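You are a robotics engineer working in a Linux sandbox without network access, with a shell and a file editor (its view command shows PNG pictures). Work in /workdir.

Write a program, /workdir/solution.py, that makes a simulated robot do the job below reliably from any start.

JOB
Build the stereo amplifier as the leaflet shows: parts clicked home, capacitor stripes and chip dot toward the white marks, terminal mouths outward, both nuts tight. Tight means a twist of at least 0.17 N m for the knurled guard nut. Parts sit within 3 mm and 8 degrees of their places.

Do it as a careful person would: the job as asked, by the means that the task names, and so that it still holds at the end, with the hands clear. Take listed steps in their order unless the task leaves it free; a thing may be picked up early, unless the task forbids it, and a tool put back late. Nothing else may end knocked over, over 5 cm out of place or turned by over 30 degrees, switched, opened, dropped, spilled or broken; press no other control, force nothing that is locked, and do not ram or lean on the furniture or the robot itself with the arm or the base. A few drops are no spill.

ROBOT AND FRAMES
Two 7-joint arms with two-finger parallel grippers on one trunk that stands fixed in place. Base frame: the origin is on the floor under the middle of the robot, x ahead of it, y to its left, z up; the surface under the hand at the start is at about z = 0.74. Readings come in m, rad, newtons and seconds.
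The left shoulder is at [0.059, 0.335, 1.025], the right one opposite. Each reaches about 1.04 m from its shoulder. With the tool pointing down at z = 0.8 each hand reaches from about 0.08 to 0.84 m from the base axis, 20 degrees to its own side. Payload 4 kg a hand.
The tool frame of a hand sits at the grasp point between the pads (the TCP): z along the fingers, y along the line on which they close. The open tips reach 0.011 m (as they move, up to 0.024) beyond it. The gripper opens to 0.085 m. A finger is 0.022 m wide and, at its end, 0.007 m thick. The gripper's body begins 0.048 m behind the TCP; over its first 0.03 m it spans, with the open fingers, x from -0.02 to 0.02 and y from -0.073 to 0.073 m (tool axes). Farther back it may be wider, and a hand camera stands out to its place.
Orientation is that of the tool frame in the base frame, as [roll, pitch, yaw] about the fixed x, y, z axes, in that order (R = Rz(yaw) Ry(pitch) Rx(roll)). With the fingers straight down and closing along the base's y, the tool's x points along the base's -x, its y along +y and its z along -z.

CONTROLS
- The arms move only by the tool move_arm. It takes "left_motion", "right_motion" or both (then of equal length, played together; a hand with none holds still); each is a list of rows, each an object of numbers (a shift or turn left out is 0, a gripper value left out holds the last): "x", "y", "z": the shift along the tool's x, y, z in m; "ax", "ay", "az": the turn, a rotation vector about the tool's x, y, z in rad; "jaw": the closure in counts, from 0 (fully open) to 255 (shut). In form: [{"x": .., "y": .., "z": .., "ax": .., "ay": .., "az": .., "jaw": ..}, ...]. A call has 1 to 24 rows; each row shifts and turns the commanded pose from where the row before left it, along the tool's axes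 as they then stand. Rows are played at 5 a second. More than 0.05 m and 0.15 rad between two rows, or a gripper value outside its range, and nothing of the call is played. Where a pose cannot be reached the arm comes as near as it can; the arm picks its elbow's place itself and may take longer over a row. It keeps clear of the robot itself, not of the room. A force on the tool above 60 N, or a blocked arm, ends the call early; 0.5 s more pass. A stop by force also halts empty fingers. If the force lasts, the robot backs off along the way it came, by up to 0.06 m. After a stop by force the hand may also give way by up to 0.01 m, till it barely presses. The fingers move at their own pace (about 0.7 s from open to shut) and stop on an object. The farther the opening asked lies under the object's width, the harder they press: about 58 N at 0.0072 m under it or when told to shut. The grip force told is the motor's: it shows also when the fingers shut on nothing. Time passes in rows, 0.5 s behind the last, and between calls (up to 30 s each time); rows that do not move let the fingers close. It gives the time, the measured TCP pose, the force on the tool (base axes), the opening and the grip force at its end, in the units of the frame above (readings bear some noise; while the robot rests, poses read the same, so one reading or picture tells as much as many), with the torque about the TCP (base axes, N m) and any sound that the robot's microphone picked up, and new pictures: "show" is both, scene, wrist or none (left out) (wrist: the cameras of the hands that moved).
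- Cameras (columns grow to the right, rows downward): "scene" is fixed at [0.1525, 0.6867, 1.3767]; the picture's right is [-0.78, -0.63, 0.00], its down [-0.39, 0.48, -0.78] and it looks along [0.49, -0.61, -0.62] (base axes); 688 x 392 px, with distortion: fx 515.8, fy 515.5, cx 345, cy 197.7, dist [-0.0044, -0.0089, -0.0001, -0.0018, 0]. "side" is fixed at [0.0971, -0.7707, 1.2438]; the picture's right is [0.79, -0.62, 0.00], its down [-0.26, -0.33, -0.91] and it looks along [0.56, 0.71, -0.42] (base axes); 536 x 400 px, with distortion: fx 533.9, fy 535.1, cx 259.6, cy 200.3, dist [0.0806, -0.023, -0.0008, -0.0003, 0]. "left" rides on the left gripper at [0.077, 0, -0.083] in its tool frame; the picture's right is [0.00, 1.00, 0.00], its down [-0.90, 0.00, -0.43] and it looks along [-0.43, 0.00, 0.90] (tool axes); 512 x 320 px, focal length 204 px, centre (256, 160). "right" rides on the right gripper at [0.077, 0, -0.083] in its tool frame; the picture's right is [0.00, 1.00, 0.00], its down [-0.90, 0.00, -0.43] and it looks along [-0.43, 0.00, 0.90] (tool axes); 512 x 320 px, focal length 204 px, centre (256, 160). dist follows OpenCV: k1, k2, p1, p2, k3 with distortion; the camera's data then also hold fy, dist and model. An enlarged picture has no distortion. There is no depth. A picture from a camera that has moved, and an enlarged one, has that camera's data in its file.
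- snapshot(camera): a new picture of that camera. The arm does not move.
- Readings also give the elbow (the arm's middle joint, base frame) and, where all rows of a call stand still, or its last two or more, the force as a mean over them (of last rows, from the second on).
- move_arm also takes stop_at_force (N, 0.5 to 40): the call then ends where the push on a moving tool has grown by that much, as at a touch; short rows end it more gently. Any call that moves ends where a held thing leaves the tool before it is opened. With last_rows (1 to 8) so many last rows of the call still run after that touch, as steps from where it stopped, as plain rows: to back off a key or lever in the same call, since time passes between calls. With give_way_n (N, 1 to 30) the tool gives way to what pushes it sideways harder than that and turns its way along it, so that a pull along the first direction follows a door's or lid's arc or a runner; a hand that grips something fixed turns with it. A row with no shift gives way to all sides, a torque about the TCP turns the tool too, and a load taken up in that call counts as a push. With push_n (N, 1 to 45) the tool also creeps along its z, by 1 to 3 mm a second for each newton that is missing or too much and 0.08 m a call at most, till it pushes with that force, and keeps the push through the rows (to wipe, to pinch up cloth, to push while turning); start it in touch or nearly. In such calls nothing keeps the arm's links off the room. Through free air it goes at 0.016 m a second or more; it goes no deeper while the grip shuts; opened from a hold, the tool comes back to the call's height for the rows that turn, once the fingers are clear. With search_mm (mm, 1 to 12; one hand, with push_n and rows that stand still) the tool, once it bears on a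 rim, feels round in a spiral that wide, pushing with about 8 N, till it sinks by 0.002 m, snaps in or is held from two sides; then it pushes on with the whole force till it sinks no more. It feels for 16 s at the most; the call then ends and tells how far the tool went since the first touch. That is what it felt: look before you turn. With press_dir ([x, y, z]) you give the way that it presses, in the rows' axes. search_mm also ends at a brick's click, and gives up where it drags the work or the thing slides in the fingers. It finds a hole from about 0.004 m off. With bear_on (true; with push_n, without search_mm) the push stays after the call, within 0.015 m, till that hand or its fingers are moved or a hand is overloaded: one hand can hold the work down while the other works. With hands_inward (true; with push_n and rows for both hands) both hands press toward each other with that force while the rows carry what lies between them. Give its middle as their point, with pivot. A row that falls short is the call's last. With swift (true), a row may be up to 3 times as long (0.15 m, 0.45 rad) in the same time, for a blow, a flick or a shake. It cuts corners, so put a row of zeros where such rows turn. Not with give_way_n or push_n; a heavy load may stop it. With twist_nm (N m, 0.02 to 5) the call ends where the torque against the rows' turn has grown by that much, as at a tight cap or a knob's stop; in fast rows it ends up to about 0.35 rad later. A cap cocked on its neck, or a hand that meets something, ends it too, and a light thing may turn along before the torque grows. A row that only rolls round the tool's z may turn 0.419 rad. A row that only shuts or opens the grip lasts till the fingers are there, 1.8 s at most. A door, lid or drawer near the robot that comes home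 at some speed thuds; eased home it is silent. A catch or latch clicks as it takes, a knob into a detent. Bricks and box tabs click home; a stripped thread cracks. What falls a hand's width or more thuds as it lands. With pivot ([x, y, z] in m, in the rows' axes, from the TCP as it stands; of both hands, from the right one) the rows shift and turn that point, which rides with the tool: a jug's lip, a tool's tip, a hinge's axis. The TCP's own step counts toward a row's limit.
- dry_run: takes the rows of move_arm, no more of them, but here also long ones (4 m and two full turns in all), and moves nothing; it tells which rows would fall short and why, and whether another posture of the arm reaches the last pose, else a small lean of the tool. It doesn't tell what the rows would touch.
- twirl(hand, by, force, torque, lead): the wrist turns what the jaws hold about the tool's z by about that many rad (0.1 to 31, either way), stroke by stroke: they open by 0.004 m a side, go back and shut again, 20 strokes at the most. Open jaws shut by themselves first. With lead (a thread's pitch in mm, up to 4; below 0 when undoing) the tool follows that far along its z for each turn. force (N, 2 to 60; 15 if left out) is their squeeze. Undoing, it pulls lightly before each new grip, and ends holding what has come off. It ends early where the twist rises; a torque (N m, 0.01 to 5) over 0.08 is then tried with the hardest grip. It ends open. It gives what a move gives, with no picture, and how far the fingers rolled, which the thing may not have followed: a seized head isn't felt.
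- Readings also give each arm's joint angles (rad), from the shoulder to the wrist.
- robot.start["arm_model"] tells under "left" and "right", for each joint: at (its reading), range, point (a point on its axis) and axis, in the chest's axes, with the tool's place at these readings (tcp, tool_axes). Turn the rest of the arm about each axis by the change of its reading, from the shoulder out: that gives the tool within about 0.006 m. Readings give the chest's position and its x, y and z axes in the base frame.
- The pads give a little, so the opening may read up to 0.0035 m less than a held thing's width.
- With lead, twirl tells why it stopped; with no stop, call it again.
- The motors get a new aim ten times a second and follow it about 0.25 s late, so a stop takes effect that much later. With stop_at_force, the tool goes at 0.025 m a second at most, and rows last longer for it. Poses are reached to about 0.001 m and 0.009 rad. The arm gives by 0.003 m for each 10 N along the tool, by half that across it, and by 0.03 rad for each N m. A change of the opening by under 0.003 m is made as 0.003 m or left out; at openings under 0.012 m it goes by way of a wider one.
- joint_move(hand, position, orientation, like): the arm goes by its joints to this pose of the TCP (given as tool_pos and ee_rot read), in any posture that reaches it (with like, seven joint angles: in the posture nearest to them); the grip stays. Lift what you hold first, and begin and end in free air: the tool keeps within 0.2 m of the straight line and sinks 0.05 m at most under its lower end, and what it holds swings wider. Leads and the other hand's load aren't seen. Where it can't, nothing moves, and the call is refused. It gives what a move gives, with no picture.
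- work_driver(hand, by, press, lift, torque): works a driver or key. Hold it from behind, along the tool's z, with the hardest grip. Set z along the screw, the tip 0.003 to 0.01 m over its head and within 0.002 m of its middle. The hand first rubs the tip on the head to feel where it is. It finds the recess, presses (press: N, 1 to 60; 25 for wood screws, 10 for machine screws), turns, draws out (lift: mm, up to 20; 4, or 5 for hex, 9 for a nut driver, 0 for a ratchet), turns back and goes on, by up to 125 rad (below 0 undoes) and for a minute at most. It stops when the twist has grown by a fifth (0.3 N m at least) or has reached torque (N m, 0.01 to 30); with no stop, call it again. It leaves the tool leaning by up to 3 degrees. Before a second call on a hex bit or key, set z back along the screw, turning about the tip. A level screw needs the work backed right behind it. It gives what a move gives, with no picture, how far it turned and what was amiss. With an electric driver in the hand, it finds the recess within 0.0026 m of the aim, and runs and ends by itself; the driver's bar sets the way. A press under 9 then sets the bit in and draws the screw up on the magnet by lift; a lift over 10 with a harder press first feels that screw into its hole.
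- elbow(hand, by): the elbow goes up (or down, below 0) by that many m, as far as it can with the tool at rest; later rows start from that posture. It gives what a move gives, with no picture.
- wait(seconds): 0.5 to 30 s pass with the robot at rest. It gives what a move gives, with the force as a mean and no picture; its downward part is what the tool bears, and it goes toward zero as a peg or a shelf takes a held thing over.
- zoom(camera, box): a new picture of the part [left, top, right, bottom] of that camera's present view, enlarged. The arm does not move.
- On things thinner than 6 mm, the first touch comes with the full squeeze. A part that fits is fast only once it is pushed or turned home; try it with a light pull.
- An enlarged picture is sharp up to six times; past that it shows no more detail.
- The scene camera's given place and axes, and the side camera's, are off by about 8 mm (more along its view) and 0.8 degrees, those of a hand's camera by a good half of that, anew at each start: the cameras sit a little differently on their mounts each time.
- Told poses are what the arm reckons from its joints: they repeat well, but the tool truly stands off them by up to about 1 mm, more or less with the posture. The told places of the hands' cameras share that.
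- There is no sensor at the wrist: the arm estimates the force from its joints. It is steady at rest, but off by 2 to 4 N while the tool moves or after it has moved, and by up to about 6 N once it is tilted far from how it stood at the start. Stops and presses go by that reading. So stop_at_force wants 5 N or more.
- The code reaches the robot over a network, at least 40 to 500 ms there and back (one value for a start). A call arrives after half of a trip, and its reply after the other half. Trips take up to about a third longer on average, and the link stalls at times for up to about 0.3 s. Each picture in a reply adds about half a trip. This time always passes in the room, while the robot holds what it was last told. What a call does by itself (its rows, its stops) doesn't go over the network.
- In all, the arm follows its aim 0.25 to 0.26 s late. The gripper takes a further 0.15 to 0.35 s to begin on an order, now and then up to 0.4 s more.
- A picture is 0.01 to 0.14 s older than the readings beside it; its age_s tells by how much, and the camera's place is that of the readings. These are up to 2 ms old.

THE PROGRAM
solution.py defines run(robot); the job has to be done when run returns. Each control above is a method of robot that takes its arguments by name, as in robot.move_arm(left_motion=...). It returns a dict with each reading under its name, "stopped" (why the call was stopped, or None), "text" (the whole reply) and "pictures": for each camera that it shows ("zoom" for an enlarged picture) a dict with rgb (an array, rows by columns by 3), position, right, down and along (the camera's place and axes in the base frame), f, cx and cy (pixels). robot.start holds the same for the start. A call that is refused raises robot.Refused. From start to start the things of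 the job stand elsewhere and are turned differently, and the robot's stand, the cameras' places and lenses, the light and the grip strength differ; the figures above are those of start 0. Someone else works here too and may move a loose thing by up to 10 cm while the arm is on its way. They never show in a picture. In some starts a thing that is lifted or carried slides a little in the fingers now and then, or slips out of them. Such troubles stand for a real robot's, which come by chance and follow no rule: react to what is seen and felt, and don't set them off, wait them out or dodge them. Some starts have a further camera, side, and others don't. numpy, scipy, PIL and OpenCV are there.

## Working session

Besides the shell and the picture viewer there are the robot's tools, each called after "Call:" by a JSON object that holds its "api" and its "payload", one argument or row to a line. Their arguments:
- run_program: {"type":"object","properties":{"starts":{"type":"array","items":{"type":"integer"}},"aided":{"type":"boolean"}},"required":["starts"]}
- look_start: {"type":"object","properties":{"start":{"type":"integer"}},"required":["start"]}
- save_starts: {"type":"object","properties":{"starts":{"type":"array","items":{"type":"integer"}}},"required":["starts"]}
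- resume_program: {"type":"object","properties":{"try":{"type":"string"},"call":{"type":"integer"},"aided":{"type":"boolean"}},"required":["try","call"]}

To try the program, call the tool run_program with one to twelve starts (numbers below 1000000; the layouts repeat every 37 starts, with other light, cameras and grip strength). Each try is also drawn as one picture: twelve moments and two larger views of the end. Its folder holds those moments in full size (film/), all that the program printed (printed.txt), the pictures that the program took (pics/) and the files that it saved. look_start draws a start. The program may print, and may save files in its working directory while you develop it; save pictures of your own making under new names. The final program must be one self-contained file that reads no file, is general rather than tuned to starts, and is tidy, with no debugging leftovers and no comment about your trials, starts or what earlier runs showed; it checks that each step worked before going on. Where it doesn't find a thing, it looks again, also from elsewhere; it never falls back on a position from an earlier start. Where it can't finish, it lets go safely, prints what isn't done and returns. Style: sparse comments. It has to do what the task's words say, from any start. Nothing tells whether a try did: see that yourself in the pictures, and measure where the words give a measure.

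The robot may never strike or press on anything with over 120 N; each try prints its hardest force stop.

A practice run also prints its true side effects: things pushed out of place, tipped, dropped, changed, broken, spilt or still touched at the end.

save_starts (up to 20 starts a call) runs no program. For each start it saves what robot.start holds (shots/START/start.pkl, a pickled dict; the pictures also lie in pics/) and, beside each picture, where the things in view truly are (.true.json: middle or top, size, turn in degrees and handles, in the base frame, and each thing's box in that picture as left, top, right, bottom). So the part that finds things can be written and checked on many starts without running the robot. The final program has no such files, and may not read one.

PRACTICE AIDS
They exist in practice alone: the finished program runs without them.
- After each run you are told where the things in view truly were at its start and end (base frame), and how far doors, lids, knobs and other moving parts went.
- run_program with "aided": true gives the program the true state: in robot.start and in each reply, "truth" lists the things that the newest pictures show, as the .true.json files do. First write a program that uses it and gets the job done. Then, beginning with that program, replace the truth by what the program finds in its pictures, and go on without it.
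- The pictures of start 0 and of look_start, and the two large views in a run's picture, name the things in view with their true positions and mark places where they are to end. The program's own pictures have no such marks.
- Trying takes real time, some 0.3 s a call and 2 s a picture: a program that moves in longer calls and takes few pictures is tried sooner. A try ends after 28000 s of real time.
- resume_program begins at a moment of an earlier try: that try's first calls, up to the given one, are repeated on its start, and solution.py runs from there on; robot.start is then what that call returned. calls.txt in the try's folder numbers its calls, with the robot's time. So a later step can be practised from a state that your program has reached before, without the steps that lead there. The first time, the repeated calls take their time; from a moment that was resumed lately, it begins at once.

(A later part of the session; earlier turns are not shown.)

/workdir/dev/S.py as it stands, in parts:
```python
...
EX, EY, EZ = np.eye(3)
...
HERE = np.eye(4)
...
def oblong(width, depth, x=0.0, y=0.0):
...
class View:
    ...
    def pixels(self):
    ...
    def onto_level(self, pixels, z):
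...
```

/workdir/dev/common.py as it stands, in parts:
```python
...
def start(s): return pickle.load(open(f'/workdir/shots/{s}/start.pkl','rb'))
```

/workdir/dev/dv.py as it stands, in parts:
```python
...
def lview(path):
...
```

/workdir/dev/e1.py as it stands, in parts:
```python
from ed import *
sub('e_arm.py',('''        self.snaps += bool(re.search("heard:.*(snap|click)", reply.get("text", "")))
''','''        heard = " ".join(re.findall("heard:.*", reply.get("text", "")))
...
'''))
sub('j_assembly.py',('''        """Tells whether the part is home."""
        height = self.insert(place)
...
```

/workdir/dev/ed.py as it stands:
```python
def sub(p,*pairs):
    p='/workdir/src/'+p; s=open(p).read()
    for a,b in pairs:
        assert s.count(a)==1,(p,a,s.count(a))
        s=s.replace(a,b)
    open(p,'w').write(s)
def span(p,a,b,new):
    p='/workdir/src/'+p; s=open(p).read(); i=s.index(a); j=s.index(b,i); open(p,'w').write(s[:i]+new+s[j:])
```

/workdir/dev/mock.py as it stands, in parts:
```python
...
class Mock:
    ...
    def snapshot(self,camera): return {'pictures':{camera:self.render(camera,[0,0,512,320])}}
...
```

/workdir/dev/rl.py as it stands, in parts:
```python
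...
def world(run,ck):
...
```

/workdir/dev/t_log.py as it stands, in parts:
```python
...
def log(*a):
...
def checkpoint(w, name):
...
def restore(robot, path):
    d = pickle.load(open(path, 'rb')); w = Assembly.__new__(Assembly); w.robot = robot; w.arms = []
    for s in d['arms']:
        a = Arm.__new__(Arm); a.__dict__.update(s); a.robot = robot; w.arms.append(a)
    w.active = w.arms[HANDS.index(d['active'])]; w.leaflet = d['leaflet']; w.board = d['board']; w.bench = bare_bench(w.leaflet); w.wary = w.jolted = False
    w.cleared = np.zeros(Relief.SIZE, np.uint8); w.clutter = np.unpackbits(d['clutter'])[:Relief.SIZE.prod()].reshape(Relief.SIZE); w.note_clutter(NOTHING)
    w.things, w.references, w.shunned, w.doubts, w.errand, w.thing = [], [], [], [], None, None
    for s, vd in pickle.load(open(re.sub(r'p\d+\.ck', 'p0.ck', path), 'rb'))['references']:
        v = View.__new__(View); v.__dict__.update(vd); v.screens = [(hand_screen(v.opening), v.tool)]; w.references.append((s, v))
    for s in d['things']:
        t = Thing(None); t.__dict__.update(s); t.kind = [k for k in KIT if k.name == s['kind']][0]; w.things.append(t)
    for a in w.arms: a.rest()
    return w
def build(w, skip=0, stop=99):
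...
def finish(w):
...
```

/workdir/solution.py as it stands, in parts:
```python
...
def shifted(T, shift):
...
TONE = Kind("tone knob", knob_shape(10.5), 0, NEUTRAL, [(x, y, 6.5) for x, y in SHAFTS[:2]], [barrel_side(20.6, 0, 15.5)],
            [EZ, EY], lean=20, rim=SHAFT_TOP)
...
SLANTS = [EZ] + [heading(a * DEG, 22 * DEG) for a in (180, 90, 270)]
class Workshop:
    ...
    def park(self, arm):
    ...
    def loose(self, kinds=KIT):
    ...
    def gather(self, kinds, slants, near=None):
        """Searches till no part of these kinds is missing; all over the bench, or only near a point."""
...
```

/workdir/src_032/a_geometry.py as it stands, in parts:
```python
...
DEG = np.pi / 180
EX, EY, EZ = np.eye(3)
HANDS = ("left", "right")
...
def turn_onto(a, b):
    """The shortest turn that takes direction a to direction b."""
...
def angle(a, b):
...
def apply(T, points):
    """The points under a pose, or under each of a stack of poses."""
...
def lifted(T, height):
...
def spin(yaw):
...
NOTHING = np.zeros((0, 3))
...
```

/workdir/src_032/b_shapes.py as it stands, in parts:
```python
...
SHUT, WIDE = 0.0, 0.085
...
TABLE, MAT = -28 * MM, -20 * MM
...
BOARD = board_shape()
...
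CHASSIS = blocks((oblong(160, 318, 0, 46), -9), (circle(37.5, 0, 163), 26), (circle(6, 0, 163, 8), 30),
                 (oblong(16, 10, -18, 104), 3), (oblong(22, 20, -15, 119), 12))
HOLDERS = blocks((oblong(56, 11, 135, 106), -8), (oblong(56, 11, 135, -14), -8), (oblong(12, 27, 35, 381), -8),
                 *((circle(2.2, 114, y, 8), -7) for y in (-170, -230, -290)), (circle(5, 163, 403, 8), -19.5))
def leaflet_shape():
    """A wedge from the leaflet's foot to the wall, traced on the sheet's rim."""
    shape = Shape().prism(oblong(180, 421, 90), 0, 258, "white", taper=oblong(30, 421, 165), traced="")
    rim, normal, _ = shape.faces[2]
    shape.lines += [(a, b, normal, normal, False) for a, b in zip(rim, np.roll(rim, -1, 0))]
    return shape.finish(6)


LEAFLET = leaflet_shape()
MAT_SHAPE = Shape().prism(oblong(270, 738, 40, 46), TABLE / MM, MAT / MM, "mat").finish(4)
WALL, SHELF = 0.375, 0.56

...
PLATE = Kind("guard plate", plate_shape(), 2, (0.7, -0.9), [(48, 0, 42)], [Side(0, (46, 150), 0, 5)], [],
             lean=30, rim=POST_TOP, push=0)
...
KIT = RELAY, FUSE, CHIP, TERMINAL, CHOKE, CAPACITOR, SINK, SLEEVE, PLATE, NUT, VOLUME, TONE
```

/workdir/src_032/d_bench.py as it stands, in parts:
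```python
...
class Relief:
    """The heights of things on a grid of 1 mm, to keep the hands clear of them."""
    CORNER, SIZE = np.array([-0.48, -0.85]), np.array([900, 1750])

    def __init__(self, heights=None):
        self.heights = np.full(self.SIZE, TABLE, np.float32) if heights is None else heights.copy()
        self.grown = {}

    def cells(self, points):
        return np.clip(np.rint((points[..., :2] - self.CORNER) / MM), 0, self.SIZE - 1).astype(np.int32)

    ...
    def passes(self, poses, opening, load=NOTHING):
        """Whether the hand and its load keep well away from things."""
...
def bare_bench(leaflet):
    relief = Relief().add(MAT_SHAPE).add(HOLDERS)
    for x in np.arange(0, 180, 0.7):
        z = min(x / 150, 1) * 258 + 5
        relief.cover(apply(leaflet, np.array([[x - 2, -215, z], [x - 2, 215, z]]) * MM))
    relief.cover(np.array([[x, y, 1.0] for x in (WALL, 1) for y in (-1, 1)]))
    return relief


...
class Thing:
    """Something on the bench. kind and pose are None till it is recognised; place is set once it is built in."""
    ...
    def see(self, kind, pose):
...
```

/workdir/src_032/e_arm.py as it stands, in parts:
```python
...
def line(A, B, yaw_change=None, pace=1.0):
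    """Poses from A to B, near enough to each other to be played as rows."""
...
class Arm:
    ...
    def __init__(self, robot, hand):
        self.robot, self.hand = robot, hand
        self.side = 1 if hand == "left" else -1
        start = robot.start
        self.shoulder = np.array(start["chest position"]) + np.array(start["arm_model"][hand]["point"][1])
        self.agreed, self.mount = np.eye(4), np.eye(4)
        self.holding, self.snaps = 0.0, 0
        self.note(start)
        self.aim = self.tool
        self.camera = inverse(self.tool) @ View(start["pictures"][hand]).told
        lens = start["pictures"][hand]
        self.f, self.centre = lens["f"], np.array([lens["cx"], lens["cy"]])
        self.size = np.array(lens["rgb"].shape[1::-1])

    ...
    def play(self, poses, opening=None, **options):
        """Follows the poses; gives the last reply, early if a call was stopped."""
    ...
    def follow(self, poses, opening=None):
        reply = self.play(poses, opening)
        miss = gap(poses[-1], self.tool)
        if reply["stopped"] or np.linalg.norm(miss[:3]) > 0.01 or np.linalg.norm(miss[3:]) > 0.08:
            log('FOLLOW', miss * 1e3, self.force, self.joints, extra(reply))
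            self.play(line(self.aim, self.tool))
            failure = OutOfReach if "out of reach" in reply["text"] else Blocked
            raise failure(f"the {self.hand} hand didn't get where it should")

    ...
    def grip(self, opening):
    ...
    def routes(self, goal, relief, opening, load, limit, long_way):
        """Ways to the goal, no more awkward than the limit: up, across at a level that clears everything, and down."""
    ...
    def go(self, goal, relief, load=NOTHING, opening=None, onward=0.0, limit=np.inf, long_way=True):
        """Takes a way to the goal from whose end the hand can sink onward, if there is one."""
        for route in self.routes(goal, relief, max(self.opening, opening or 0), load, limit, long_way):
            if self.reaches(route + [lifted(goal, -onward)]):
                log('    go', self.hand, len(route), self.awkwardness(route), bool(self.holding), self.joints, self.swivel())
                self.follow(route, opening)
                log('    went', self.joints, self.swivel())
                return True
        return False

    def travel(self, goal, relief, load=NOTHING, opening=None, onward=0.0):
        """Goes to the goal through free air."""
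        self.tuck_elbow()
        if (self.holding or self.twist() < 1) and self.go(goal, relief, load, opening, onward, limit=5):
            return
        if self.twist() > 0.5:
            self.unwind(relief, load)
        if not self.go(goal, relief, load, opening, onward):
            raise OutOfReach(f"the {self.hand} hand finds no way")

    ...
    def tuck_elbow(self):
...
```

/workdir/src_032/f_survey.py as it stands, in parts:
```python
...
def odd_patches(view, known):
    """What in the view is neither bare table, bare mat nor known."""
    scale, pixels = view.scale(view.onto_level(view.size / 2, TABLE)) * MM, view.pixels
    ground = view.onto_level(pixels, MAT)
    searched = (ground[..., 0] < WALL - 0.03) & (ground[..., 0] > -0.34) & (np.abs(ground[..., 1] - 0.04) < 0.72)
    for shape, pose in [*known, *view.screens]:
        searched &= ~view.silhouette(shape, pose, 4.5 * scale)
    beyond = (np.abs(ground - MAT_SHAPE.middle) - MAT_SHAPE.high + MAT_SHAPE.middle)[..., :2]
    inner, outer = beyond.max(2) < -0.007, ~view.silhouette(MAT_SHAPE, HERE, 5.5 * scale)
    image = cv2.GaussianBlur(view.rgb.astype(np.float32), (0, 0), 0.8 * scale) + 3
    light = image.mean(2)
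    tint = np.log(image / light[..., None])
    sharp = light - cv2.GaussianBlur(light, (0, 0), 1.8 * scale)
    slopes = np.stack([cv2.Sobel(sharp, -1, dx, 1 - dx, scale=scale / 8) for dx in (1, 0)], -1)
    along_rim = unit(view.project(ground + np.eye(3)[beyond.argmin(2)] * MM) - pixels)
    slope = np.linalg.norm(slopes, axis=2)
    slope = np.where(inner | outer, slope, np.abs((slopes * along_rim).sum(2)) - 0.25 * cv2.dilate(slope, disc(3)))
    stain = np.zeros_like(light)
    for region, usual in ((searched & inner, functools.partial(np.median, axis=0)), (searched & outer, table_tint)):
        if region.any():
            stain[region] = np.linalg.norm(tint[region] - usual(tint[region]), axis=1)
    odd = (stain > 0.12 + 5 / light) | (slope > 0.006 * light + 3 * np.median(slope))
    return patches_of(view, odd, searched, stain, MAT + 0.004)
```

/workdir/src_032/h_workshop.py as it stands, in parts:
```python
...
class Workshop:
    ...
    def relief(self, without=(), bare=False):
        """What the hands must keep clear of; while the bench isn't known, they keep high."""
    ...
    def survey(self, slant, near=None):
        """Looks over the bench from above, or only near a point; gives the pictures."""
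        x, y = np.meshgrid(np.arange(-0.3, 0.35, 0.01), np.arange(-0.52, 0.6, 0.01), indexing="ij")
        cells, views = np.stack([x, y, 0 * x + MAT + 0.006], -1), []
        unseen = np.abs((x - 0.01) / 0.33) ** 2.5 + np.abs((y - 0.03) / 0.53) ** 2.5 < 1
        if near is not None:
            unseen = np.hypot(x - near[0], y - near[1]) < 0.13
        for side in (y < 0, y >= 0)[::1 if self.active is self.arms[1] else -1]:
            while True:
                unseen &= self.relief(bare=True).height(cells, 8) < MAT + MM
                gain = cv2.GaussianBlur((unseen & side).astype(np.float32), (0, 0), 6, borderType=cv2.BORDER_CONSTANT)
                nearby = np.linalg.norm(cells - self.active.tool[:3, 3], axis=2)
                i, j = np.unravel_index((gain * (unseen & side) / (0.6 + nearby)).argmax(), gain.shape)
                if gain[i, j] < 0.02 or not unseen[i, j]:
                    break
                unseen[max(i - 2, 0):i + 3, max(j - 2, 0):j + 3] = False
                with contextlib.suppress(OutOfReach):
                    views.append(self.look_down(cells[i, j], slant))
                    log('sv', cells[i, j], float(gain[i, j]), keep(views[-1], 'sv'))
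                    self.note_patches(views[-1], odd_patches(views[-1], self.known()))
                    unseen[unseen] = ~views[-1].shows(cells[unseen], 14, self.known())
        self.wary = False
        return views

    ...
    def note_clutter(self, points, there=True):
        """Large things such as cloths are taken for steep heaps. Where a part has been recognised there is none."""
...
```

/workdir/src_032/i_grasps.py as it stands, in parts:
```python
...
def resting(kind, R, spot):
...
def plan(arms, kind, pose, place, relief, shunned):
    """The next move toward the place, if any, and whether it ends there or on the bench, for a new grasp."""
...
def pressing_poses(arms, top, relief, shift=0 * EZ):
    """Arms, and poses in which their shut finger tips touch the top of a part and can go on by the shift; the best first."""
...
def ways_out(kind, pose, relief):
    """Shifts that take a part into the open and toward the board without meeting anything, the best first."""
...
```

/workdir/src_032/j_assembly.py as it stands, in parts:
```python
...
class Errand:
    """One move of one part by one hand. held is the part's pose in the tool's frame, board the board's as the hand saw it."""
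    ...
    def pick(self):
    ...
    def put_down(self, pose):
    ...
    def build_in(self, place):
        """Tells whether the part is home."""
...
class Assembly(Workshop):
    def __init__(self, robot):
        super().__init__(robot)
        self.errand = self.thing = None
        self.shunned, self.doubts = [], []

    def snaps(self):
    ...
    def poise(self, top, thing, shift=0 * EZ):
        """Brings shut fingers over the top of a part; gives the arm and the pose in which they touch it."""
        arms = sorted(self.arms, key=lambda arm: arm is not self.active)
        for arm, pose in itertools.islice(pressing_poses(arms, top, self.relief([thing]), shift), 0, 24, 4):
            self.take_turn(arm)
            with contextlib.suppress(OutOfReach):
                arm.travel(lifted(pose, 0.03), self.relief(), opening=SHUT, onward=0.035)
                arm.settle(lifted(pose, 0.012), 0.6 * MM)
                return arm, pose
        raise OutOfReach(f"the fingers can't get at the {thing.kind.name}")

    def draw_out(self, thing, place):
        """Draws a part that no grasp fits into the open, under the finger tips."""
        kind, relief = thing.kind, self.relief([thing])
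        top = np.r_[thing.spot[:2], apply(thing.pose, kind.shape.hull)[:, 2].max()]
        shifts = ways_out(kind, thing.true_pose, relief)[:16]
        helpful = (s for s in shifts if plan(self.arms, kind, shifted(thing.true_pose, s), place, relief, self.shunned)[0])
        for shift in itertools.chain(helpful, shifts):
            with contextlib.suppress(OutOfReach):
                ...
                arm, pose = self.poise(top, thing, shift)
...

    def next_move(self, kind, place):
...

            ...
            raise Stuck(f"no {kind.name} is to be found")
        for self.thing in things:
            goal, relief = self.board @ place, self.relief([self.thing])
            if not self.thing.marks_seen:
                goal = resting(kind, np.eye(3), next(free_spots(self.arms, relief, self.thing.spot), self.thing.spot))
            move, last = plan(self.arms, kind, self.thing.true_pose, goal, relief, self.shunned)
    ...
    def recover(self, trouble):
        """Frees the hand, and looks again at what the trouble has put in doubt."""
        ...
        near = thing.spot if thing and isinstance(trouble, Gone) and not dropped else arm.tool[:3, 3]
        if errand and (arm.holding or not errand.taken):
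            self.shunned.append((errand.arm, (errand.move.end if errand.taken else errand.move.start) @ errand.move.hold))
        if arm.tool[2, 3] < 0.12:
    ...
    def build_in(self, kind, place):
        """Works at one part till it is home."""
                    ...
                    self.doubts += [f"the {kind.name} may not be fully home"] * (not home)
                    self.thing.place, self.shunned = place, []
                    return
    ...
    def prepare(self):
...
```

```bash
cd /workdir/dev; python3 - <<'E'
from ed import *
sub('b_shapes.py',('WALL, SHELF = 0.375, 0.56','WALL, SHELF = 0.412, 0.56'),
 ('oblong(180, 421, 90), 0, 258, "white", taper=oblong(30, 421, 165)','oblong(210, 421, 105), 0, 258, "white", taper=oblong(60, 421, 180)'))
sub('d_bench.py',('np.arange(0, 180, 0.7)','np.arange(0, 215, 0.7)'),('np.array([900, 1750])','np.array([920, 1750])'))
sub('f_survey.py',('(ground[..., 0] < WALL - 0.03)','(ground[..., 0] < WALL + 0.02)'))
sub('h_workshop.py',('np.arange(-0.3, 0.35, 0.01), np.arange(-0.52, 0.6, 0.01)','np.arange(-0.3, WALL - 0.01, 0.01), np.arange(-0.56, 0.64, 0.01)'),
 ('np.abs((y - 0.03) / 0.53) ** 2.5 < 1\n','np.abs((y - 0.03) / 0.53) ** 2.5 < (1 if slant is EZ else 2)\n'))
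sub('e_arm.py',('''        for route in self.routes(goal, relief, max(''','''        self.aim = self.tool
        for route in self.routes(goal, relief, max('''),
('''            self.play(line(self.aim, self.tool))
''','''            self.play(line(self.aim, self.tool))
            self.aim = self.tool
'''))
E
python3 build.py; grep -n "def lview" -A8 dv.py; cat > wallp.py <<'E'
from rl import *
import S, os
from multiprocessing import Pool
def job(run):
    w=world(run,'p0'); out=[]; n=0
    for f in sorted(glob.glob(f'/workdir/runs/{run}/sv_*.pkl'))[:40]:
        v=lview(f)
        g=v.onto_level(v.pixels[::8,::8],MAT)
        if (g[...,0]>0.36).mean()<0.02: continue
        n+=1
        for p in odd_patches(v,[(HOLDERS, HERE), (CHASSIS, w.board), (BOARD, w.board), (LEAFLET, w.leaflet)]):
            s=p.points.mean(0)
            if p.points[:,0].max()>0.35: out.append((f,s*1e3,p.width,p.length,p.cut,p.tint))
    return run,n,out
if __name__=='__main__':
    runs=[os.path.basename(d) for d in sorted(glob.glob('/workdir/runs/03[1]_*')+glob.glob('/workdir/runs/028_*')) if os.path.exists(d+'/p0.ck')]
    for run,n,out in Pool(2).imap(job,runs):
        print(run,n,'views',len(out),'patches')
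        for f,s,wd,l,c,t in out: print('    ',f[-10:-4],s,'%.0f x %.0f'%(wd,l),c,'%.2f'%t)
E
python3 wallp.py
```

```text
final: lines 2398 long []
43:def lview(path):
44-    v=View.__new__(View); v.__dict__.update(pickle.load(open(path,'rb')))
45-    v.screens=[(hand_screen(v.opening),v.tool)]
46-    return v
47-def mosaic(views,x0,x1,y0,y1,z=0.742,s=1400):
48-    j,i=np.meshgrid(np.arange(int((y1-y0)*s)),np.arange(int((x1-x0)*s)))
49-    X=np.stack([x1-(i+.5)/s,y1-(j+.5)/s,0*i+z],-1); out=np.zeros(X.shape,np.uint8); best=np.full(i.shape,9.)
50-    for v in views:
51-        p=v.project(X); ok=((p>0)&(p<v.size-1)).all(-1); d=np.linalg.norm(X[...,:2]-v.pose[:2,3],axis=-1); ok&=d<bestmultiprocessing.pool.RemoteTraceback: 
"""
Traceback (most recent call last):
  File "/workdir/dev/wallp.py", line 5, in job
    w=world(run,'p0'); out=[]; n=0
  File "/workdir/dev/rl.py", line 11, in world
    w.cleared=np.zeros(Relief.SIZE,np.uint8); w.clutter=np.unpackbits(d['clutter'])[:Relief.SIZE.prod()].reshape(Relief.SIZE); w.note_clutter(NOTHING); w.things=[]; w.shunned=[]
                                                        ~~~~~~~~~~~~~~~~~~~~~~~~~~~~~~~~~~~~~~~~~~~~~~~~~~~~~~~~^^^^^^^^^^^^^
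ValueError: cannot reshape array of size 1575000 into shape (920,1750)
"""

The above exception was the direct cause of the following exception:

Traceback (most recent call last):
  File "/workdir/dev/wallp.py", line 17, in <module>
    for run,n,out in Pool(2).imap(job,runs):
                     ~~~~~~~~~~~~^^^^^^^^^^
ValueError: cannot reshape array of size 1575000 into shape (920,1750)
```

```bash
cd /workdir/dev; python3 - <<'E'
from ed import *
sub('d_bench.py',('np.array([920, 1750])','np.array([900, 1750])'))
E
python3 build.py; python3 wallp.py
```

```text
final: lines 2398 long []
028_start117 4 views 0 patches
028_start118 4 views 0 patches
028_start119 4 views 1 patches
     sv_004 [ 420.1 -416.5  -16. ] 10 x 53 True 0.01
028_start80 5 views 0 patches
028_start82 3 views 0 patches
028_start83 4 views 1 patches
     sv_014 [416.3 385.1 -16. ] 10 x 238 True 0.01
028_start84 9 views 2 patches
     sv_004 [ 420.2 -409.9  -16. ] 11 x 72 True 0.02
     sv_019 [ 409.2 -505.2  -16. ] 10 x 15 True 0.03
028_start85 4 views 0 patches
028_start86 7 views 1 patches
     sv_028 [410.  394.3 -16. ] 10 x 52 True 0.03
028_start87 11 views 3 patches
     sv_004 [ 418.3 -366.2  -16. ] 10 x 66 True 0.01
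     sv_018 [ 411.5 -352.6  -16. ] 15 x 148 True 0.01
     sv_034 [ 415.3 -278.5  -16. ] 11 x 107 True 0.01
028_start88 6 views 0 patches
028_start90 3 views 1 patches
     sv_005 [ 418.8 -309.6  -16. ] 9 x 216 True 0.01
031_start100 3 views 1 patches
     sv_004 [ 416.8 -355.   -16. ] 9 x 134 True 0.01
031_start101 4 views 0 patches
031_start103 3 views 1 patches
     sv_003 [ 416.6 -235.8  -16. ] 10 x 117 True 0.01
031_start104 10 views 0 patches
031_start91 5 views 2 patches
     sv_012 [414.4 511.6 -16. ] 10 x 44 True 0.01
     sv_014 [417.3 390.9 -16. ] 12 x 226 True 0.01
031_start92 4 views 1 patches
     sv_004 [ 419.8 -393.7  -16. ] 9 x 67 True 0.01
031_start93 1 views 0 patches
031_start94 8 views 2 patches
     sv_013 [406.6 417.5 -16. ] 13 x 260 True 0.02
     sv_020 [396.9 431.2 -16. ] 10 x 227 True 0.01
031_start95 10 views 3 patches
     sv_014 [417.4 374.4 -16. ] 11 x 210 True 0.02
     sv_022 [ 415.5 -262.3  -16. ] 11 x 63 True 0.02
     sv_029 [417.4 478.7 -16. ] 16 x 69 True 0.01
031_start96 4 views 1 patches
     sv_009 [418.8 401.8 -16. ] 15 x 226 True 0.02
031_start97 4 views 2 patches
     sv_004 [ 419.2 -399.5  -16. ] 10 x 38 True 0.01
     sv_012 [415.1 481.9 -16. ] 14 x 109 True 0.01
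031_start98 2 views 0 patches
```

```bash
cd /workdir/dev; cat > far.py <<'E'
from rl import *
import time
from multiprocessing import Pool
def job(a):
    run,k,up,spot,yaw=a; kind=KIT[k]; w=world(run,'p0'); w.things=[t for t in w.things if t.kind is PLATE]
    spot=np.r_[spot,TABLE]
    t=Thing(None).see(kind,resting(kind,spin(yaw*DEG)@turn_onto(up,EZ),spot)); w.things.append(t); txt=f'{run} {kind.name} up{up.round(1)} {spot[:2]*1e3} yaw{yaw}'; t0=time.process_time()
    sg=lambda T:np.sign(T[2,0])*angle(T[:3,2],-EZ)/DEG
    m,last=plan(w.arms,kind,t.true_pose,kind.places[-1],w.relief([t]),[])
    if m:
        txt+=' %s%.0f>%.0f w%.0f(%.1f) %s'%(m.arm.hand[0].upper(),sg(m.start@m.hold),sg(m.end@m.hold),m.width*1e3,m.cost,last)
        txt+=' passes %s'%w.relief().passes(lifted(m.start@m.hold,.05),WIDE)
    else:
        txt+=' NONE'; relief=w.relief([t]); top=np.r_[t.spot[:2],apply(t.pose,kind.shape.hull)[:,2].max()]
        for s in ways_out(kind,t.true_pose,relief)[:2]:
            ps=list(itertools.islice(pressing_poses(w.arms,top,relief,s),0,24,4))
            txt+=f' shift{s[:2]*1e3}'+' '.join('%.0f%s'%(sg(p),'+' if w.relief().passes(lifted(p,.03),WIDE) else 'o' if w.relief().passes(lifted(p,.03),SHUT) else '-') for _,p in ps)
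    return txt+f' [{time.process_time()-t0:.0f}s]'
if __name__=='__main__':
    jobs=[('027_start75',0,EZ,(.352,.38),34)]+[('028_start83',11,EY,(x,-.245),yaw) for x in (.394,.37) for yaw in (15,60,105,150)]
    jobs+=[(r,k,up,(.36,y),yaw) for r in ('028_start83','031_start96') for k,up in ((0,EZ),(5,EX),(7,EY),(9,EZ)) for y,yaw in((-.3,20),(.35,110))]
    for r in Pool(2).imap(job,jobs): print(r,flush=True)
E
python3 far.py
```

```text
027_start75 relay up[0. 0. 1.] [352. 380.] yaw34 L40>40 w19(4.5) True passes True [0s]
028_start83 tone knob up[0. 1. 0.] [ 394. -245.] yaw15 NONE shift[-70.   0.]-42- 54- -54- -54- shift[-60.6 -35. ]-42- 54- -54- 54- [0s]
028_start83 tone knob up[0. 1. 0.] [ 394. -245.] yaw60 NONE shift[-70.   0.]-42- 54- -54- -54- shift[-60.6 -35. ]-42- 54- -54- 54- [0s]
028_start83 tone knob up[0. 1. 0.] [ 394. -245.] yaw105 NONE shift[-70.   0.]-42- 54- -54- -54- shift[-60.6 -35. ]-42- 54- -54- 54- [0s]
028_start83 tone knob up[0. 1. 0.] [ 394. -245.] yaw150 NONE shift[-70.   0.]-42- 54- -54- -54- shift[-60.6 -35. ]-42- 54- -54- 54- [0s]
028_start83 tone knob up[0. 1. 0.] [ 370. -245.] yaw15 NONE shift[-70.   0.]-42- 42- 42o 42o -42o -42o shift[-40.   0.]-42o 42o 42- 42- -42+ 42o [0s]
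028_start83 tone knob up[0. 1. 0.] [ 370. -245.] yaw60 NONE shift[-70.   0.]-42- 42- 42o 42o -42o -42o shift[-40.   0.]-42o 42o 42- 42- -42+ 42o [0s]
028_start83 tone knob up[0. 1. 0.] [ 370. -245.] yaw105 R40>40 w21(3.4) False passes False [2s]
028_start83 tone knob up[0. 1. 0.] [ 370. -245.] yaw150 NONE shift[-70.   0.]-42- 42- 42o 42o -42o -42o shift[-40.   0.]-42o 42o 42- 42- -42+ 42o [0s]
028_start83 relay up[0. 0. 1.] [ 360. -300.] yaw20 R40>40 w19(4.6) True passes True [0s]
028_start83 relay up[0. 0. 1.] [360. 350.] yaw110 NONE shift[-70.   0.]-42+ -42o 42o 42- -42+ -42o shift[-38.6 -10.4]-42+ 42+ 42- 42+ 42o -42+ [0s]
028_start83 capacitor up[1. 0. 0.] [ 360. -300.] yaw20 R-40>50 w22(3.5) False passes True [5s]
028_start83 capacitor up[1. 0. 0.] [360. 350.] yaw110 NONE shift[-70.   0.]-42+ -42o 42o 42- -42- -42+ shift[-34.6 -20. ]42+ 42+ 42+ 42+ -42o -42+ [1s]
028_start83 sleeve up[0. 1. 0.] [ 360. -300.] yaw20 R40>40 w41(3.8) False passes True [4s]
028_start83 sleeve up[0. 1. 0.] [360. 350.] yaw110 NONE shift[-70.   0.]-42+ -42o 42o 42- 42- -42o shift[-38.6 -10.4]-42+ -42o 42+ 42+ 42o -42+ [1s]
028_start83 nut up[0. 0. 1.] [ 360. -300.] yaw20 R-40>-40 w22(4.3) False passes True [1s]
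028_start83 nut up[0. 0. 1.] [360. 350.] yaw110 L40>40 w22(4.4) False passes True [1s]
031_start96 relay up[0. 0. 1.] [ 360. -300.] yaw20 NONE shift[-60.6  35. ]-42+ 42+ 42+ 42+ -42+ 42+ shift[-35.   60.6]-42+ 42+ 42+ 42+ 42+ -42+ [0s]
031_start96 relay up[0. 0. 1.] [360. 350.] yaw110 NONE shift[-70.   0.]54+ 54+ -54+ shift[-38.6 -10.4]-42+ -42o 54+ -54+ [0s]
031_start96 capacitor up[1. 0. 0.] [ 360. -300.] yaw20 R-40>50 w22(5.3) False passes True [7s]
031_start96 capacitor up[1. 0. 0.] [360. 350.] yaw110 NONE shift[-70.   0.]42o -42- 54o 54+ -54+ shift[-38.6 -10.4]-42+ -42o 54+ 54+ -54+ [0s]
031_start96 sleeve up[0. 1. 0.] [ 360. -300.] yaw20 NONE shift[-60.6  35. ]-42+ 42+ 42+ 42+ -42+ 42+ shift[-35.   60.6]-42+ 42+ 42+ 42+ 42+ -42+ [1s]
031_start96 sleeve up[0. 1. 0.] [360. 350.] yaw110 NONE shift[-70.   0.]54+ 54+ -54+ shift[-38.6 -10.4]-42+ -42o 54+ -54+ [1s]
031_start96 nut up[0. 0. 1.] [ 360. -300.] yaw20 R50>50 w22(5.2) False passes True [1s]
031_start96 nut up[0. 0. 1.] [360. 350.] yaw110 L50>50 w22(5.3) False passes False [1s]
```

```bash
cd /workdir/dev; python3 - <<'E'
from ed import *
sub('e_arm.py',('''        self.tuck_elbow()
        if (self.holding''','''        self.tuck_elbow()
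        if opening is not None and not relief.passes(lifted(goal, 0.1), self.opening):
            self.grip(opening)
        if (self.holding'''))
sub('j_assembly.py',('''arm.travel(lifted(pose, 0.03), self.relief(), opening=SHUT''','''arm.travel(shifted(pose, 0.03 * EZ + shift / 2), self.relief(), opening=SHUT'''),
('''        self.shunned, self.doubts = [], []
''','''        self.shunned, self.doubts, self.failed_picks = [], [], 0
'''),
('''        for self.thing in things:
            goal, relief''','''        for self.thing in things:
            if self.failed_picks > 3:
                break
            goal, relief'''),
('''        if errand and (arm.holding or not errand.taken):
''','''        self.failed_picks = self.failed_picks + 1 if errand and not errand.taken else 0
        if errand and (arm.holding or not errand.taken):
'''),
('''self.thing.place, self.shunned = place, []''','''self.thing.place, self.shunned, self.failed_picks = place, [], 0'''),
('Draws a part that no grasp fits into the open','Draws a part that can\'t be picked up into the open'))
E
sed -i 's/w.things, w.references, w.shunned, w.doubts, w.errand, w.thing = \[\], \[\], \[\], \[\], None, None/&; w.failed_picks = 0/' t_log.py
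cat > t_res.py <<'E'


def run(robot):
    w = Assembly(robot)
    try:
        w.prepare(); checkpoint(w, 'p0')
        build(w, 0, 1)
        thing = w.loose([TONE])[0]
        for side, spot in ((1, (0.372, 0.36)), (-1, (0.372, -0.3))):
            thing = min(w.loose([TONE]), key=lambda t: t.spot[0])
            goals = [resting(TONE, spin(y * DEG) @ turn_onto(EY, EZ), np.r_[spot, TABLE]) for y in (90, 105, 75, 270)]
            for _ in range(4):
                try:
                    move, last = next(m for m in (plan(w.arms, TONE, thing.true_pose, g, w.relief([thing]), []) for g in goals) if m[0])
                    log('EXP', last, move.end[:3, 3] * 1e3)
                    e = Errand(w, thing, move); e.pick(); e.put_down(move.end)
                    if last: break
                except (Trouble, StopIteration) as t:
                    log('EXPFAIL', t); w.errand = e; w.thing = thing; w.recover(t); thing = min(w.loose([TONE]), key=lambda t: t.spot[0])
            w.things.remove(thing); log('FORGOT', thing.spot * 1e3)
            w.park(w.active)
            w.gather([TONE], SLANTS); log('FOUND', [t.spot * 1e3 for t in w.loose([TONE])])
        for place in TONE.places: w.build_in(TONE, place); log('BUILT')
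    except Exception:
        log('CRASH', traceback.format_exc()); print(traceback.format_exc()[-200:])
    finish(w)
E
python3 build.py t_log.py t_res.py; python3 lint.py
```

```text
final: lines 2403 long []
unused globals ['_calls', 'restore', 'run']
unused methods []
unused attrs []
long lines [1589, 1619, 1671, 1751, 1794, 2026, 2093, 2133, 2243, 2355, 2457, 2458, 2463, 2465, 2468, 2473, 2474, 2501, 2506] lines 2513
```

Call:
{"api": "resume_program", "payload": {
  "try": "032_start112",
  "call": 678
}}

```text
start 112: the program crashed; ended at 1234 s after 0 calls; force stops 0; side effects: none; picture: runs/033_start112/film.png
truly, at the start (base frame, m): amplifier chassis middle [0.571, 0.1, 0.787], turned -90.0 degrees; spacer sleeve middle [0.555, -0.109, 0.769], turned 170.0 degrees; spacer sleeve middle [0.65, -0.179, 0.769], turned 150.0 degrees; heat sink middle [0.831, 0.466, 0.751], turned -180.0 degrees; guard plate middle [0.706, 0.1, 0.762], turned -90.0 degrees; amplifier chip middle [0.758, 0.37, 0.746], turned 120.0 degrees; relay middle [0.827, 0.339, 0.748], turned 30.0 degrees; blade fuse middle [0.468, 0.357, 0.747], turned -53.0 degrees; smoothing capacitor middle [0.655, 0.534, 0.751], turned 12.0 degrees; output choke middle [0.504, 0.515, 0.747], turned -143.0 degrees; terminal block middle [0.739, -0.24, 0.755], turned -36.0 degrees; small tone knob middle [0.482, -0.339, 0.748], turned -1.0 degrees; knurled guard nut middle [0.733, -0.342, 0.746], turned 104.0 degrees; smoothing capacitor middle [0.517, 0.385, 0.759], turned -152.0 degrees; output choke middle [0.721, 0.312, 0.755], turned -149.0 degrees; terminal block middle [0.381, -0.049, 0.747], turned 131.0 degrees
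truly, at the end (base frame, m): amplifier chassis middle [0.571, 0.1, 0.787], turned -90.0 degrees; spacer sleeve middle [0.555, -0.109, 0.769], turned 170.0 degrees; spacer sleeve middle [0.65, -0.179, 0.769], turned 150.0 degrees; heat sink middle [0.831, 0.466, 0.751], turned -180.0 degrees; guard plate middle [0.706, 0.1, 0.762], turned -90.0 degrees; amplifier chip middle [0.758, 0.37, 0.746], turned 120.0 degrees; relay middle [0.923, 0.434, 0.748], turned 34.0 degrees; blade fuse middle [0.468, 0.357, 0.747], turned -53.0 degrees; smoothing capacitor middle [0.655, 0.534, 0.751], turned 12.0 degrees; output choke middle [0.504, 0.515, 0.747], turned -143.0 degrees; terminal block middle [0.739, -0.24, 0.755], turned -36.0 degrees; small tone knob middle [0.482, -0.339, 0.748], turned -1.0 degrees; knurled guard nut middle [0.733, -0.342, 0.746], turned 104.0 degrees; smoothing capacitor middle [0.517, 0.385, 0.759], turned -152.0 degrees; output choke middle [0.721, 0.312, 0.755], turned -149.0 degrees; terminal block middle [0.381, -0.049, 0.747], turned 131.0 degrees
Traceback (most recent call last):
  File "solution.py", line 2491, in run
    w = Assembly(robot)
  File "solution.py", line 2302, in __init__
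    super().__init__(robot)
    ~~~~~~~~~~~~~~~~^^^^^^^
  File "solution.py", line 1493, in __init__
    self.arms = [Arm(robot, hand) for hand in HANDS]
                 ~~~^^^^^^^^^^^^^
  File "solution.py", line 869, in __init__
    self.camera = inverse(self.tool) @ View(start["pictures"][hand]).told
                                            ~~~~~~~~~~~~~~~~~^^^^^^
KeyError: 'left'
```

```bash
cd /workdir/dev; python3 - <<'E'
s=open('t_res.py').read()
s=s.replace("    w = Assembly(robot)\n","    robot.start['pictures'] = {h: robot.snapshot(camera=h)['pictures'][h] for h in HANDS}\n    w = Assembly(robot)\n")
open('t_res.py','w').write(s)
E
python3 build.py t_log.py t_res.py
```

```text
final: lines 2403 long []
```

Call:
{"api": "resume_program", "payload": {
  "try": "032_start112",
  "call": 678
}}

```text
start 112: the program ran to its end; ended at 1614 s after 310 calls; force stops 0; side effects: none; picture: runs/034_start112/film.png
truly, at the start (base frame, m): amplifier chassis middle [0.571, 0.1, 0.787], turned -90.0 degrees; spacer sleeve middle [0.555, -0.109, 0.769], turned 170.0 degrees; spacer sleeve middle [0.65, -0.179, 0.769], turned 150.0 degrees; heat sink middle [0.831, 0.466, 0.751], turned -180.0 degrees; guard plate middle [0.706, 0.1, 0.762], turned -90.0 degrees; amplifier chip middle [0.758, 0.37, 0.746], turned 120.0 degrees; relay middle [0.827, 0.339, 0.748], turned 30.0 degrees; blade fuse middle [0.468, 0.357, 0.747], turned -53.0 degrees; smoothing capacitor middle [0.655, 0.534, 0.751], turned 12.0 degrees; output choke middle [0.504, 0.515, 0.747], turned -143.0 degrees; terminal block middle [0.739, -0.24, 0.755], turned -36.0 degrees; small tone knob middle [0.482, -0.339, 0.748], turned -1.0 degrees; knurled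 guard nut middle [0.733, -0.342, 0.746], turned 104.0 degrees; smoothing capacitor middle [0.517, 0.385, 0.759], turned -152.0 degrees; output choke middle [0.721, 0.312, 0.755], turned -149.0 degrees; terminal block middle [0.381, -0.049, 0.747], turned 131.0 degrees
truly, at the end (base frame, m): amplifier chassis middle [0.571, 0.1, 0.787], turned -90.0 degrees; spacer sleeve middle [0.555, -0.109, 0.769], turned 170.0 degrees; spacer sleeve middle [0.65, -0.179, 0.769], turned 150.0 degrees; heat sink middle [0.831, 0.466, 0.751], turned -180.0 degrees; guard plate middle [0.706, 0.1, 0.762], turned -90.0 degrees; amplifier chip middle [0.758, 0.37, 0.746], turned 120.0 degrees; relay middle [0.571, 0.055, 0.778], turned -90.0 degrees; blade fuse middle [0.468, 0.358, 0.747], turned -53.0 degrees; smoothing capacitor middle [0.655, 0.534, 0.751], turned 12.0 degrees; output choke middle [0.504, 0.515, 0.747], turned -143.0 degrees; terminal block middle [0.739, -0.24, 0.755], turned -36.0 degrees; small tone knob middle [0.482, -0.339, 0.748], turned -1.0 degrees; knurled guard nut middle [0.733, -0.342, 0.746], turned 104.0 degrees; smoothing capacitor middle [0.517, 0.385, 0.759], turned -152.0 degrees; output choke middle [0.721, 0.312, 0.755], turned -149.0 degrees; terminal block middle [0.381, -0.049, 0.747], turned 131.0 degrees
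ng; w.recover(t); thing = min(w.loose([TONE]), key=lambda t: t.spot[0])
                                  ^
UnboundLocalError: cannot access local variable 'e' where it is not associated with a value

doubts []
```

```bash
cd /workdir/dev; cat > t_res.py <<'E'


def run(robot):
    global WALL
    w = restore(robot, '/workdir/runs/034_start112/p1.ck')
    for a in w.arms: a.aim = a.tool
    try:
        for y0, yaws in ((0.34, (90, 105, 75, 270)), (-0.3, (105, 90, 75, 270))):
            thing = min(w.loose([TONE]), key=lambda t: t.spot[0]); TONE.lean = 60 * DEG
            WALL = 0.44; w.note_clutter(NOTHING)
            goals = [resting(TONE, spin(y * DEG) @ turn_onto(EY, EZ), np.r_[x, y0, TABLE]) for x in (0.394, 0.38) for y in yaws]
            for _ in range(4):
                move, last = next(m for m in (plan(w.arms, TONE, thing.true_pose, g, w.relief([thing]), []) for g in goals) if m[0])
                log('EXP', last, move.end[:3, 3] * 1e3); e = Errand(w, thing, move)
                try:
                    e.pick(); e.put_down(move.end)
                    if last: break
                except Trouble as t:
                    log('EXPFAIL', t); w.errand = e; w.thing = thing; w.recover(t); thing = min(w.loose([TONE]), key=lambda t: t.spot[0])
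            w.things.remove(thing); log('FORGOT', thing.spot * 1e3)
            w.park(w.active); TONE.lean = 20 * DEG; WALL = 0.412; w.note_clutter(NOTHING)
            w.gather([TONE], SLANTS); log('FOUND', [t.spot * 1e3 for t in w.loose([TONE])])
        for place in TONE.places: w.build_in(TONE, place); log('BUILT')
    except Exception:
        log('CRASH', traceback.format_exc()); print(traceback.format_exc()[-200:])
    finish(w)
E
python3 build.py t_log.py t_res.py; tail -3 ../runs/034_start112/calls.txt; grep -v "  go \|went " ../runs/034_start112/log.txt | grep -A22 "PLAN" | cut -c1-170 | head -30
```

```text
final: lines 2403 long []
986 1612.8 s move_arm
987 1612.9 s dry_run
988 1613.9 s move_arm
[234] == PLAN relay left 40 40 4.43 True [352.1 379.7 -20.3] [0. 1. 2.]
[239] sight sight_001 0.90 65.36 [-0.7  0.3  0.2] [ 0. -0.  0.]
[239]   doubles [ 66.7 -42.  -41.8 -41.7]
[242]    feel -1.07 [ 0.2 -0.7  1.1] False
[242] down 5.17 [-0.2 -0.3 -1.1] [ 0.2 -0.7  1.1]
[244] grip 15.60 15.50 [ 0.2 -0.9  0.9] 55.50
[246] hand hand_001 0.96 0.96 0 [-0.1 -0.   0.4] -0.13 15.60
[256] hand hand_002 0.80 0.80 0 [-0.   0.  -0.1] 0.17 15.60
[256]   doubles [ 51.1 -58.9 -59.5 -58.5]
[256] board 0.88 512 [0.1 0.  0.8] [-0.1 -0.   0. ] 0.00
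[262]    feel 5.19 [ 1.8 -3.8  0.6] True
[264]    feel 5.19 [ 1.2 -3.2  1.2] True
[264] touch [-0.6 -0.2  1.2] rim 3.80 [ 1.2 -3.2  1.2]
[267]   push 14 {} [-0.7 10.4 34.5] F [ 0.9 -3.  11.7] 
[270]   push 25 {} [-0.7 10.5 34.3] F [-0.1 -1.8 23.8] 
[274]   push 2 {} [-0.4 10.4 34.7] F [ 0.6 -3.3  5.5] 
[274] pushed False [-0.5  0.   1.2]
[277] board 0.85 456 [-0.   0.   0.2] [-0.   0.  -0.1] 0.00
[277] seated seated_001 0.89 63.59 [0.1 0.1 2.7] [-0.2  0.   0.1] True
[284]    feel 5.49 [-0.3 -1.1  2.2] True
[287]    feel 5.49 [-0.1 -1.4  1.7] True
[287] press left [ 0.1 -0.   2.5]
[291]   push 20 {} [-0.2  1.  43.3] F [-0.3 -1.4 16.4] 
```

Call:
{"api": "resume_program", "payload": {
  "try": "034_start112",
  "call": 988
}}

```text
start 112: the program ran to its end; ended at 2201 s after 469 calls; force stops 0; side effects: none; picture: runs/035_start112/film.png
truly, at the start (base frame, m): amplifier chassis middle [0.571, 0.1, 0.787], turned -90.0 degrees; spacer sleeve middle [0.555, -0.109, 0.769], turned 170.0 degrees; spacer sleeve middle [0.65, -0.179, 0.769], turned 150.0 degrees; heat sink middle [0.831, 0.466, 0.751], turned -180.0 degrees; guard plate middle [0.706, 0.1, 0.762], turned -90.0 degrees; amplifier chip middle [0.758, 0.37, 0.746], turned 120.0 degrees; relay middle [0.827, 0.339, 0.748], turned 30.0 degrees; blade fuse middle [0.468, 0.357, 0.747], turned -53.0 degrees; smoothing capacitor middle [0.655, 0.534, 0.751], turned 12.0 degrees; output choke middle [0.504, 0.515, 0.747], turned -143.0 degrees; terminal block middle [0.739, -0.24, 0.755], turned -36.0 degrees; small tone knob middle [0.482, -0.339, 0.748], turned -1.0 degrees; knurled guard nut middle [0.733, -0.342, 0.746], turned 104.0 degrees; smoothing capacitor middle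 [0.517, 0.385, 0.759], turned -152.0 degrees; output choke middle [0.721, 0.312, 0.755], turned -149.0 degrees; terminal block middle [0.381, -0.049, 0.747], turned 131.0 degrees
truly, at the end (base frame, m): amplifier chassis middle [0.571, 0.1, 0.787], turned -90.0 degrees; spacer sleeve middle [0.555, -0.109, 0.769], turned 170.0 degrees; spacer sleeve middle [0.65, -0.179, 0.769], turned 150.0 degrees; heat sink middle [0.831, 0.466, 0.751], turned -180.0 degrees; guard plate middle [0.706, 0.1, 0.762], turned -90.0 degrees; amplifier chip middle [0.758, 0.37, 0.746], turned 120.0 degrees; relay middle [0.571, 0.055, 0.778], turned -90.0 degrees; blade fuse middle [0.468, 0.358, 0.747], turned -53.0 degrees; smoothing capacitor middle [0.655, 0.534, 0.751], turned 12.0 degrees; output choke middle [0.504, 0.515, 0.747], turned -143.0 degrees; terminal block middle [0.739, -0.24, 0.755], turned -36.0 degrees; small tone knob middle [0.521, 0.129, 0.783], turned 82.0 degrees; knurled guard nut middle [0.733, -0.342, 0.746], turned 104.0 degrees; smoothing capacitor middle [0.517, 0.385, 0.759], turned -152.0 degrees; output choke middle [0.721, 0.312, 0.755], turned -149.0 degrees; terminal block middle [0.381, -0.049, 0.747], turned 131.0 degrees
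doubts []
```

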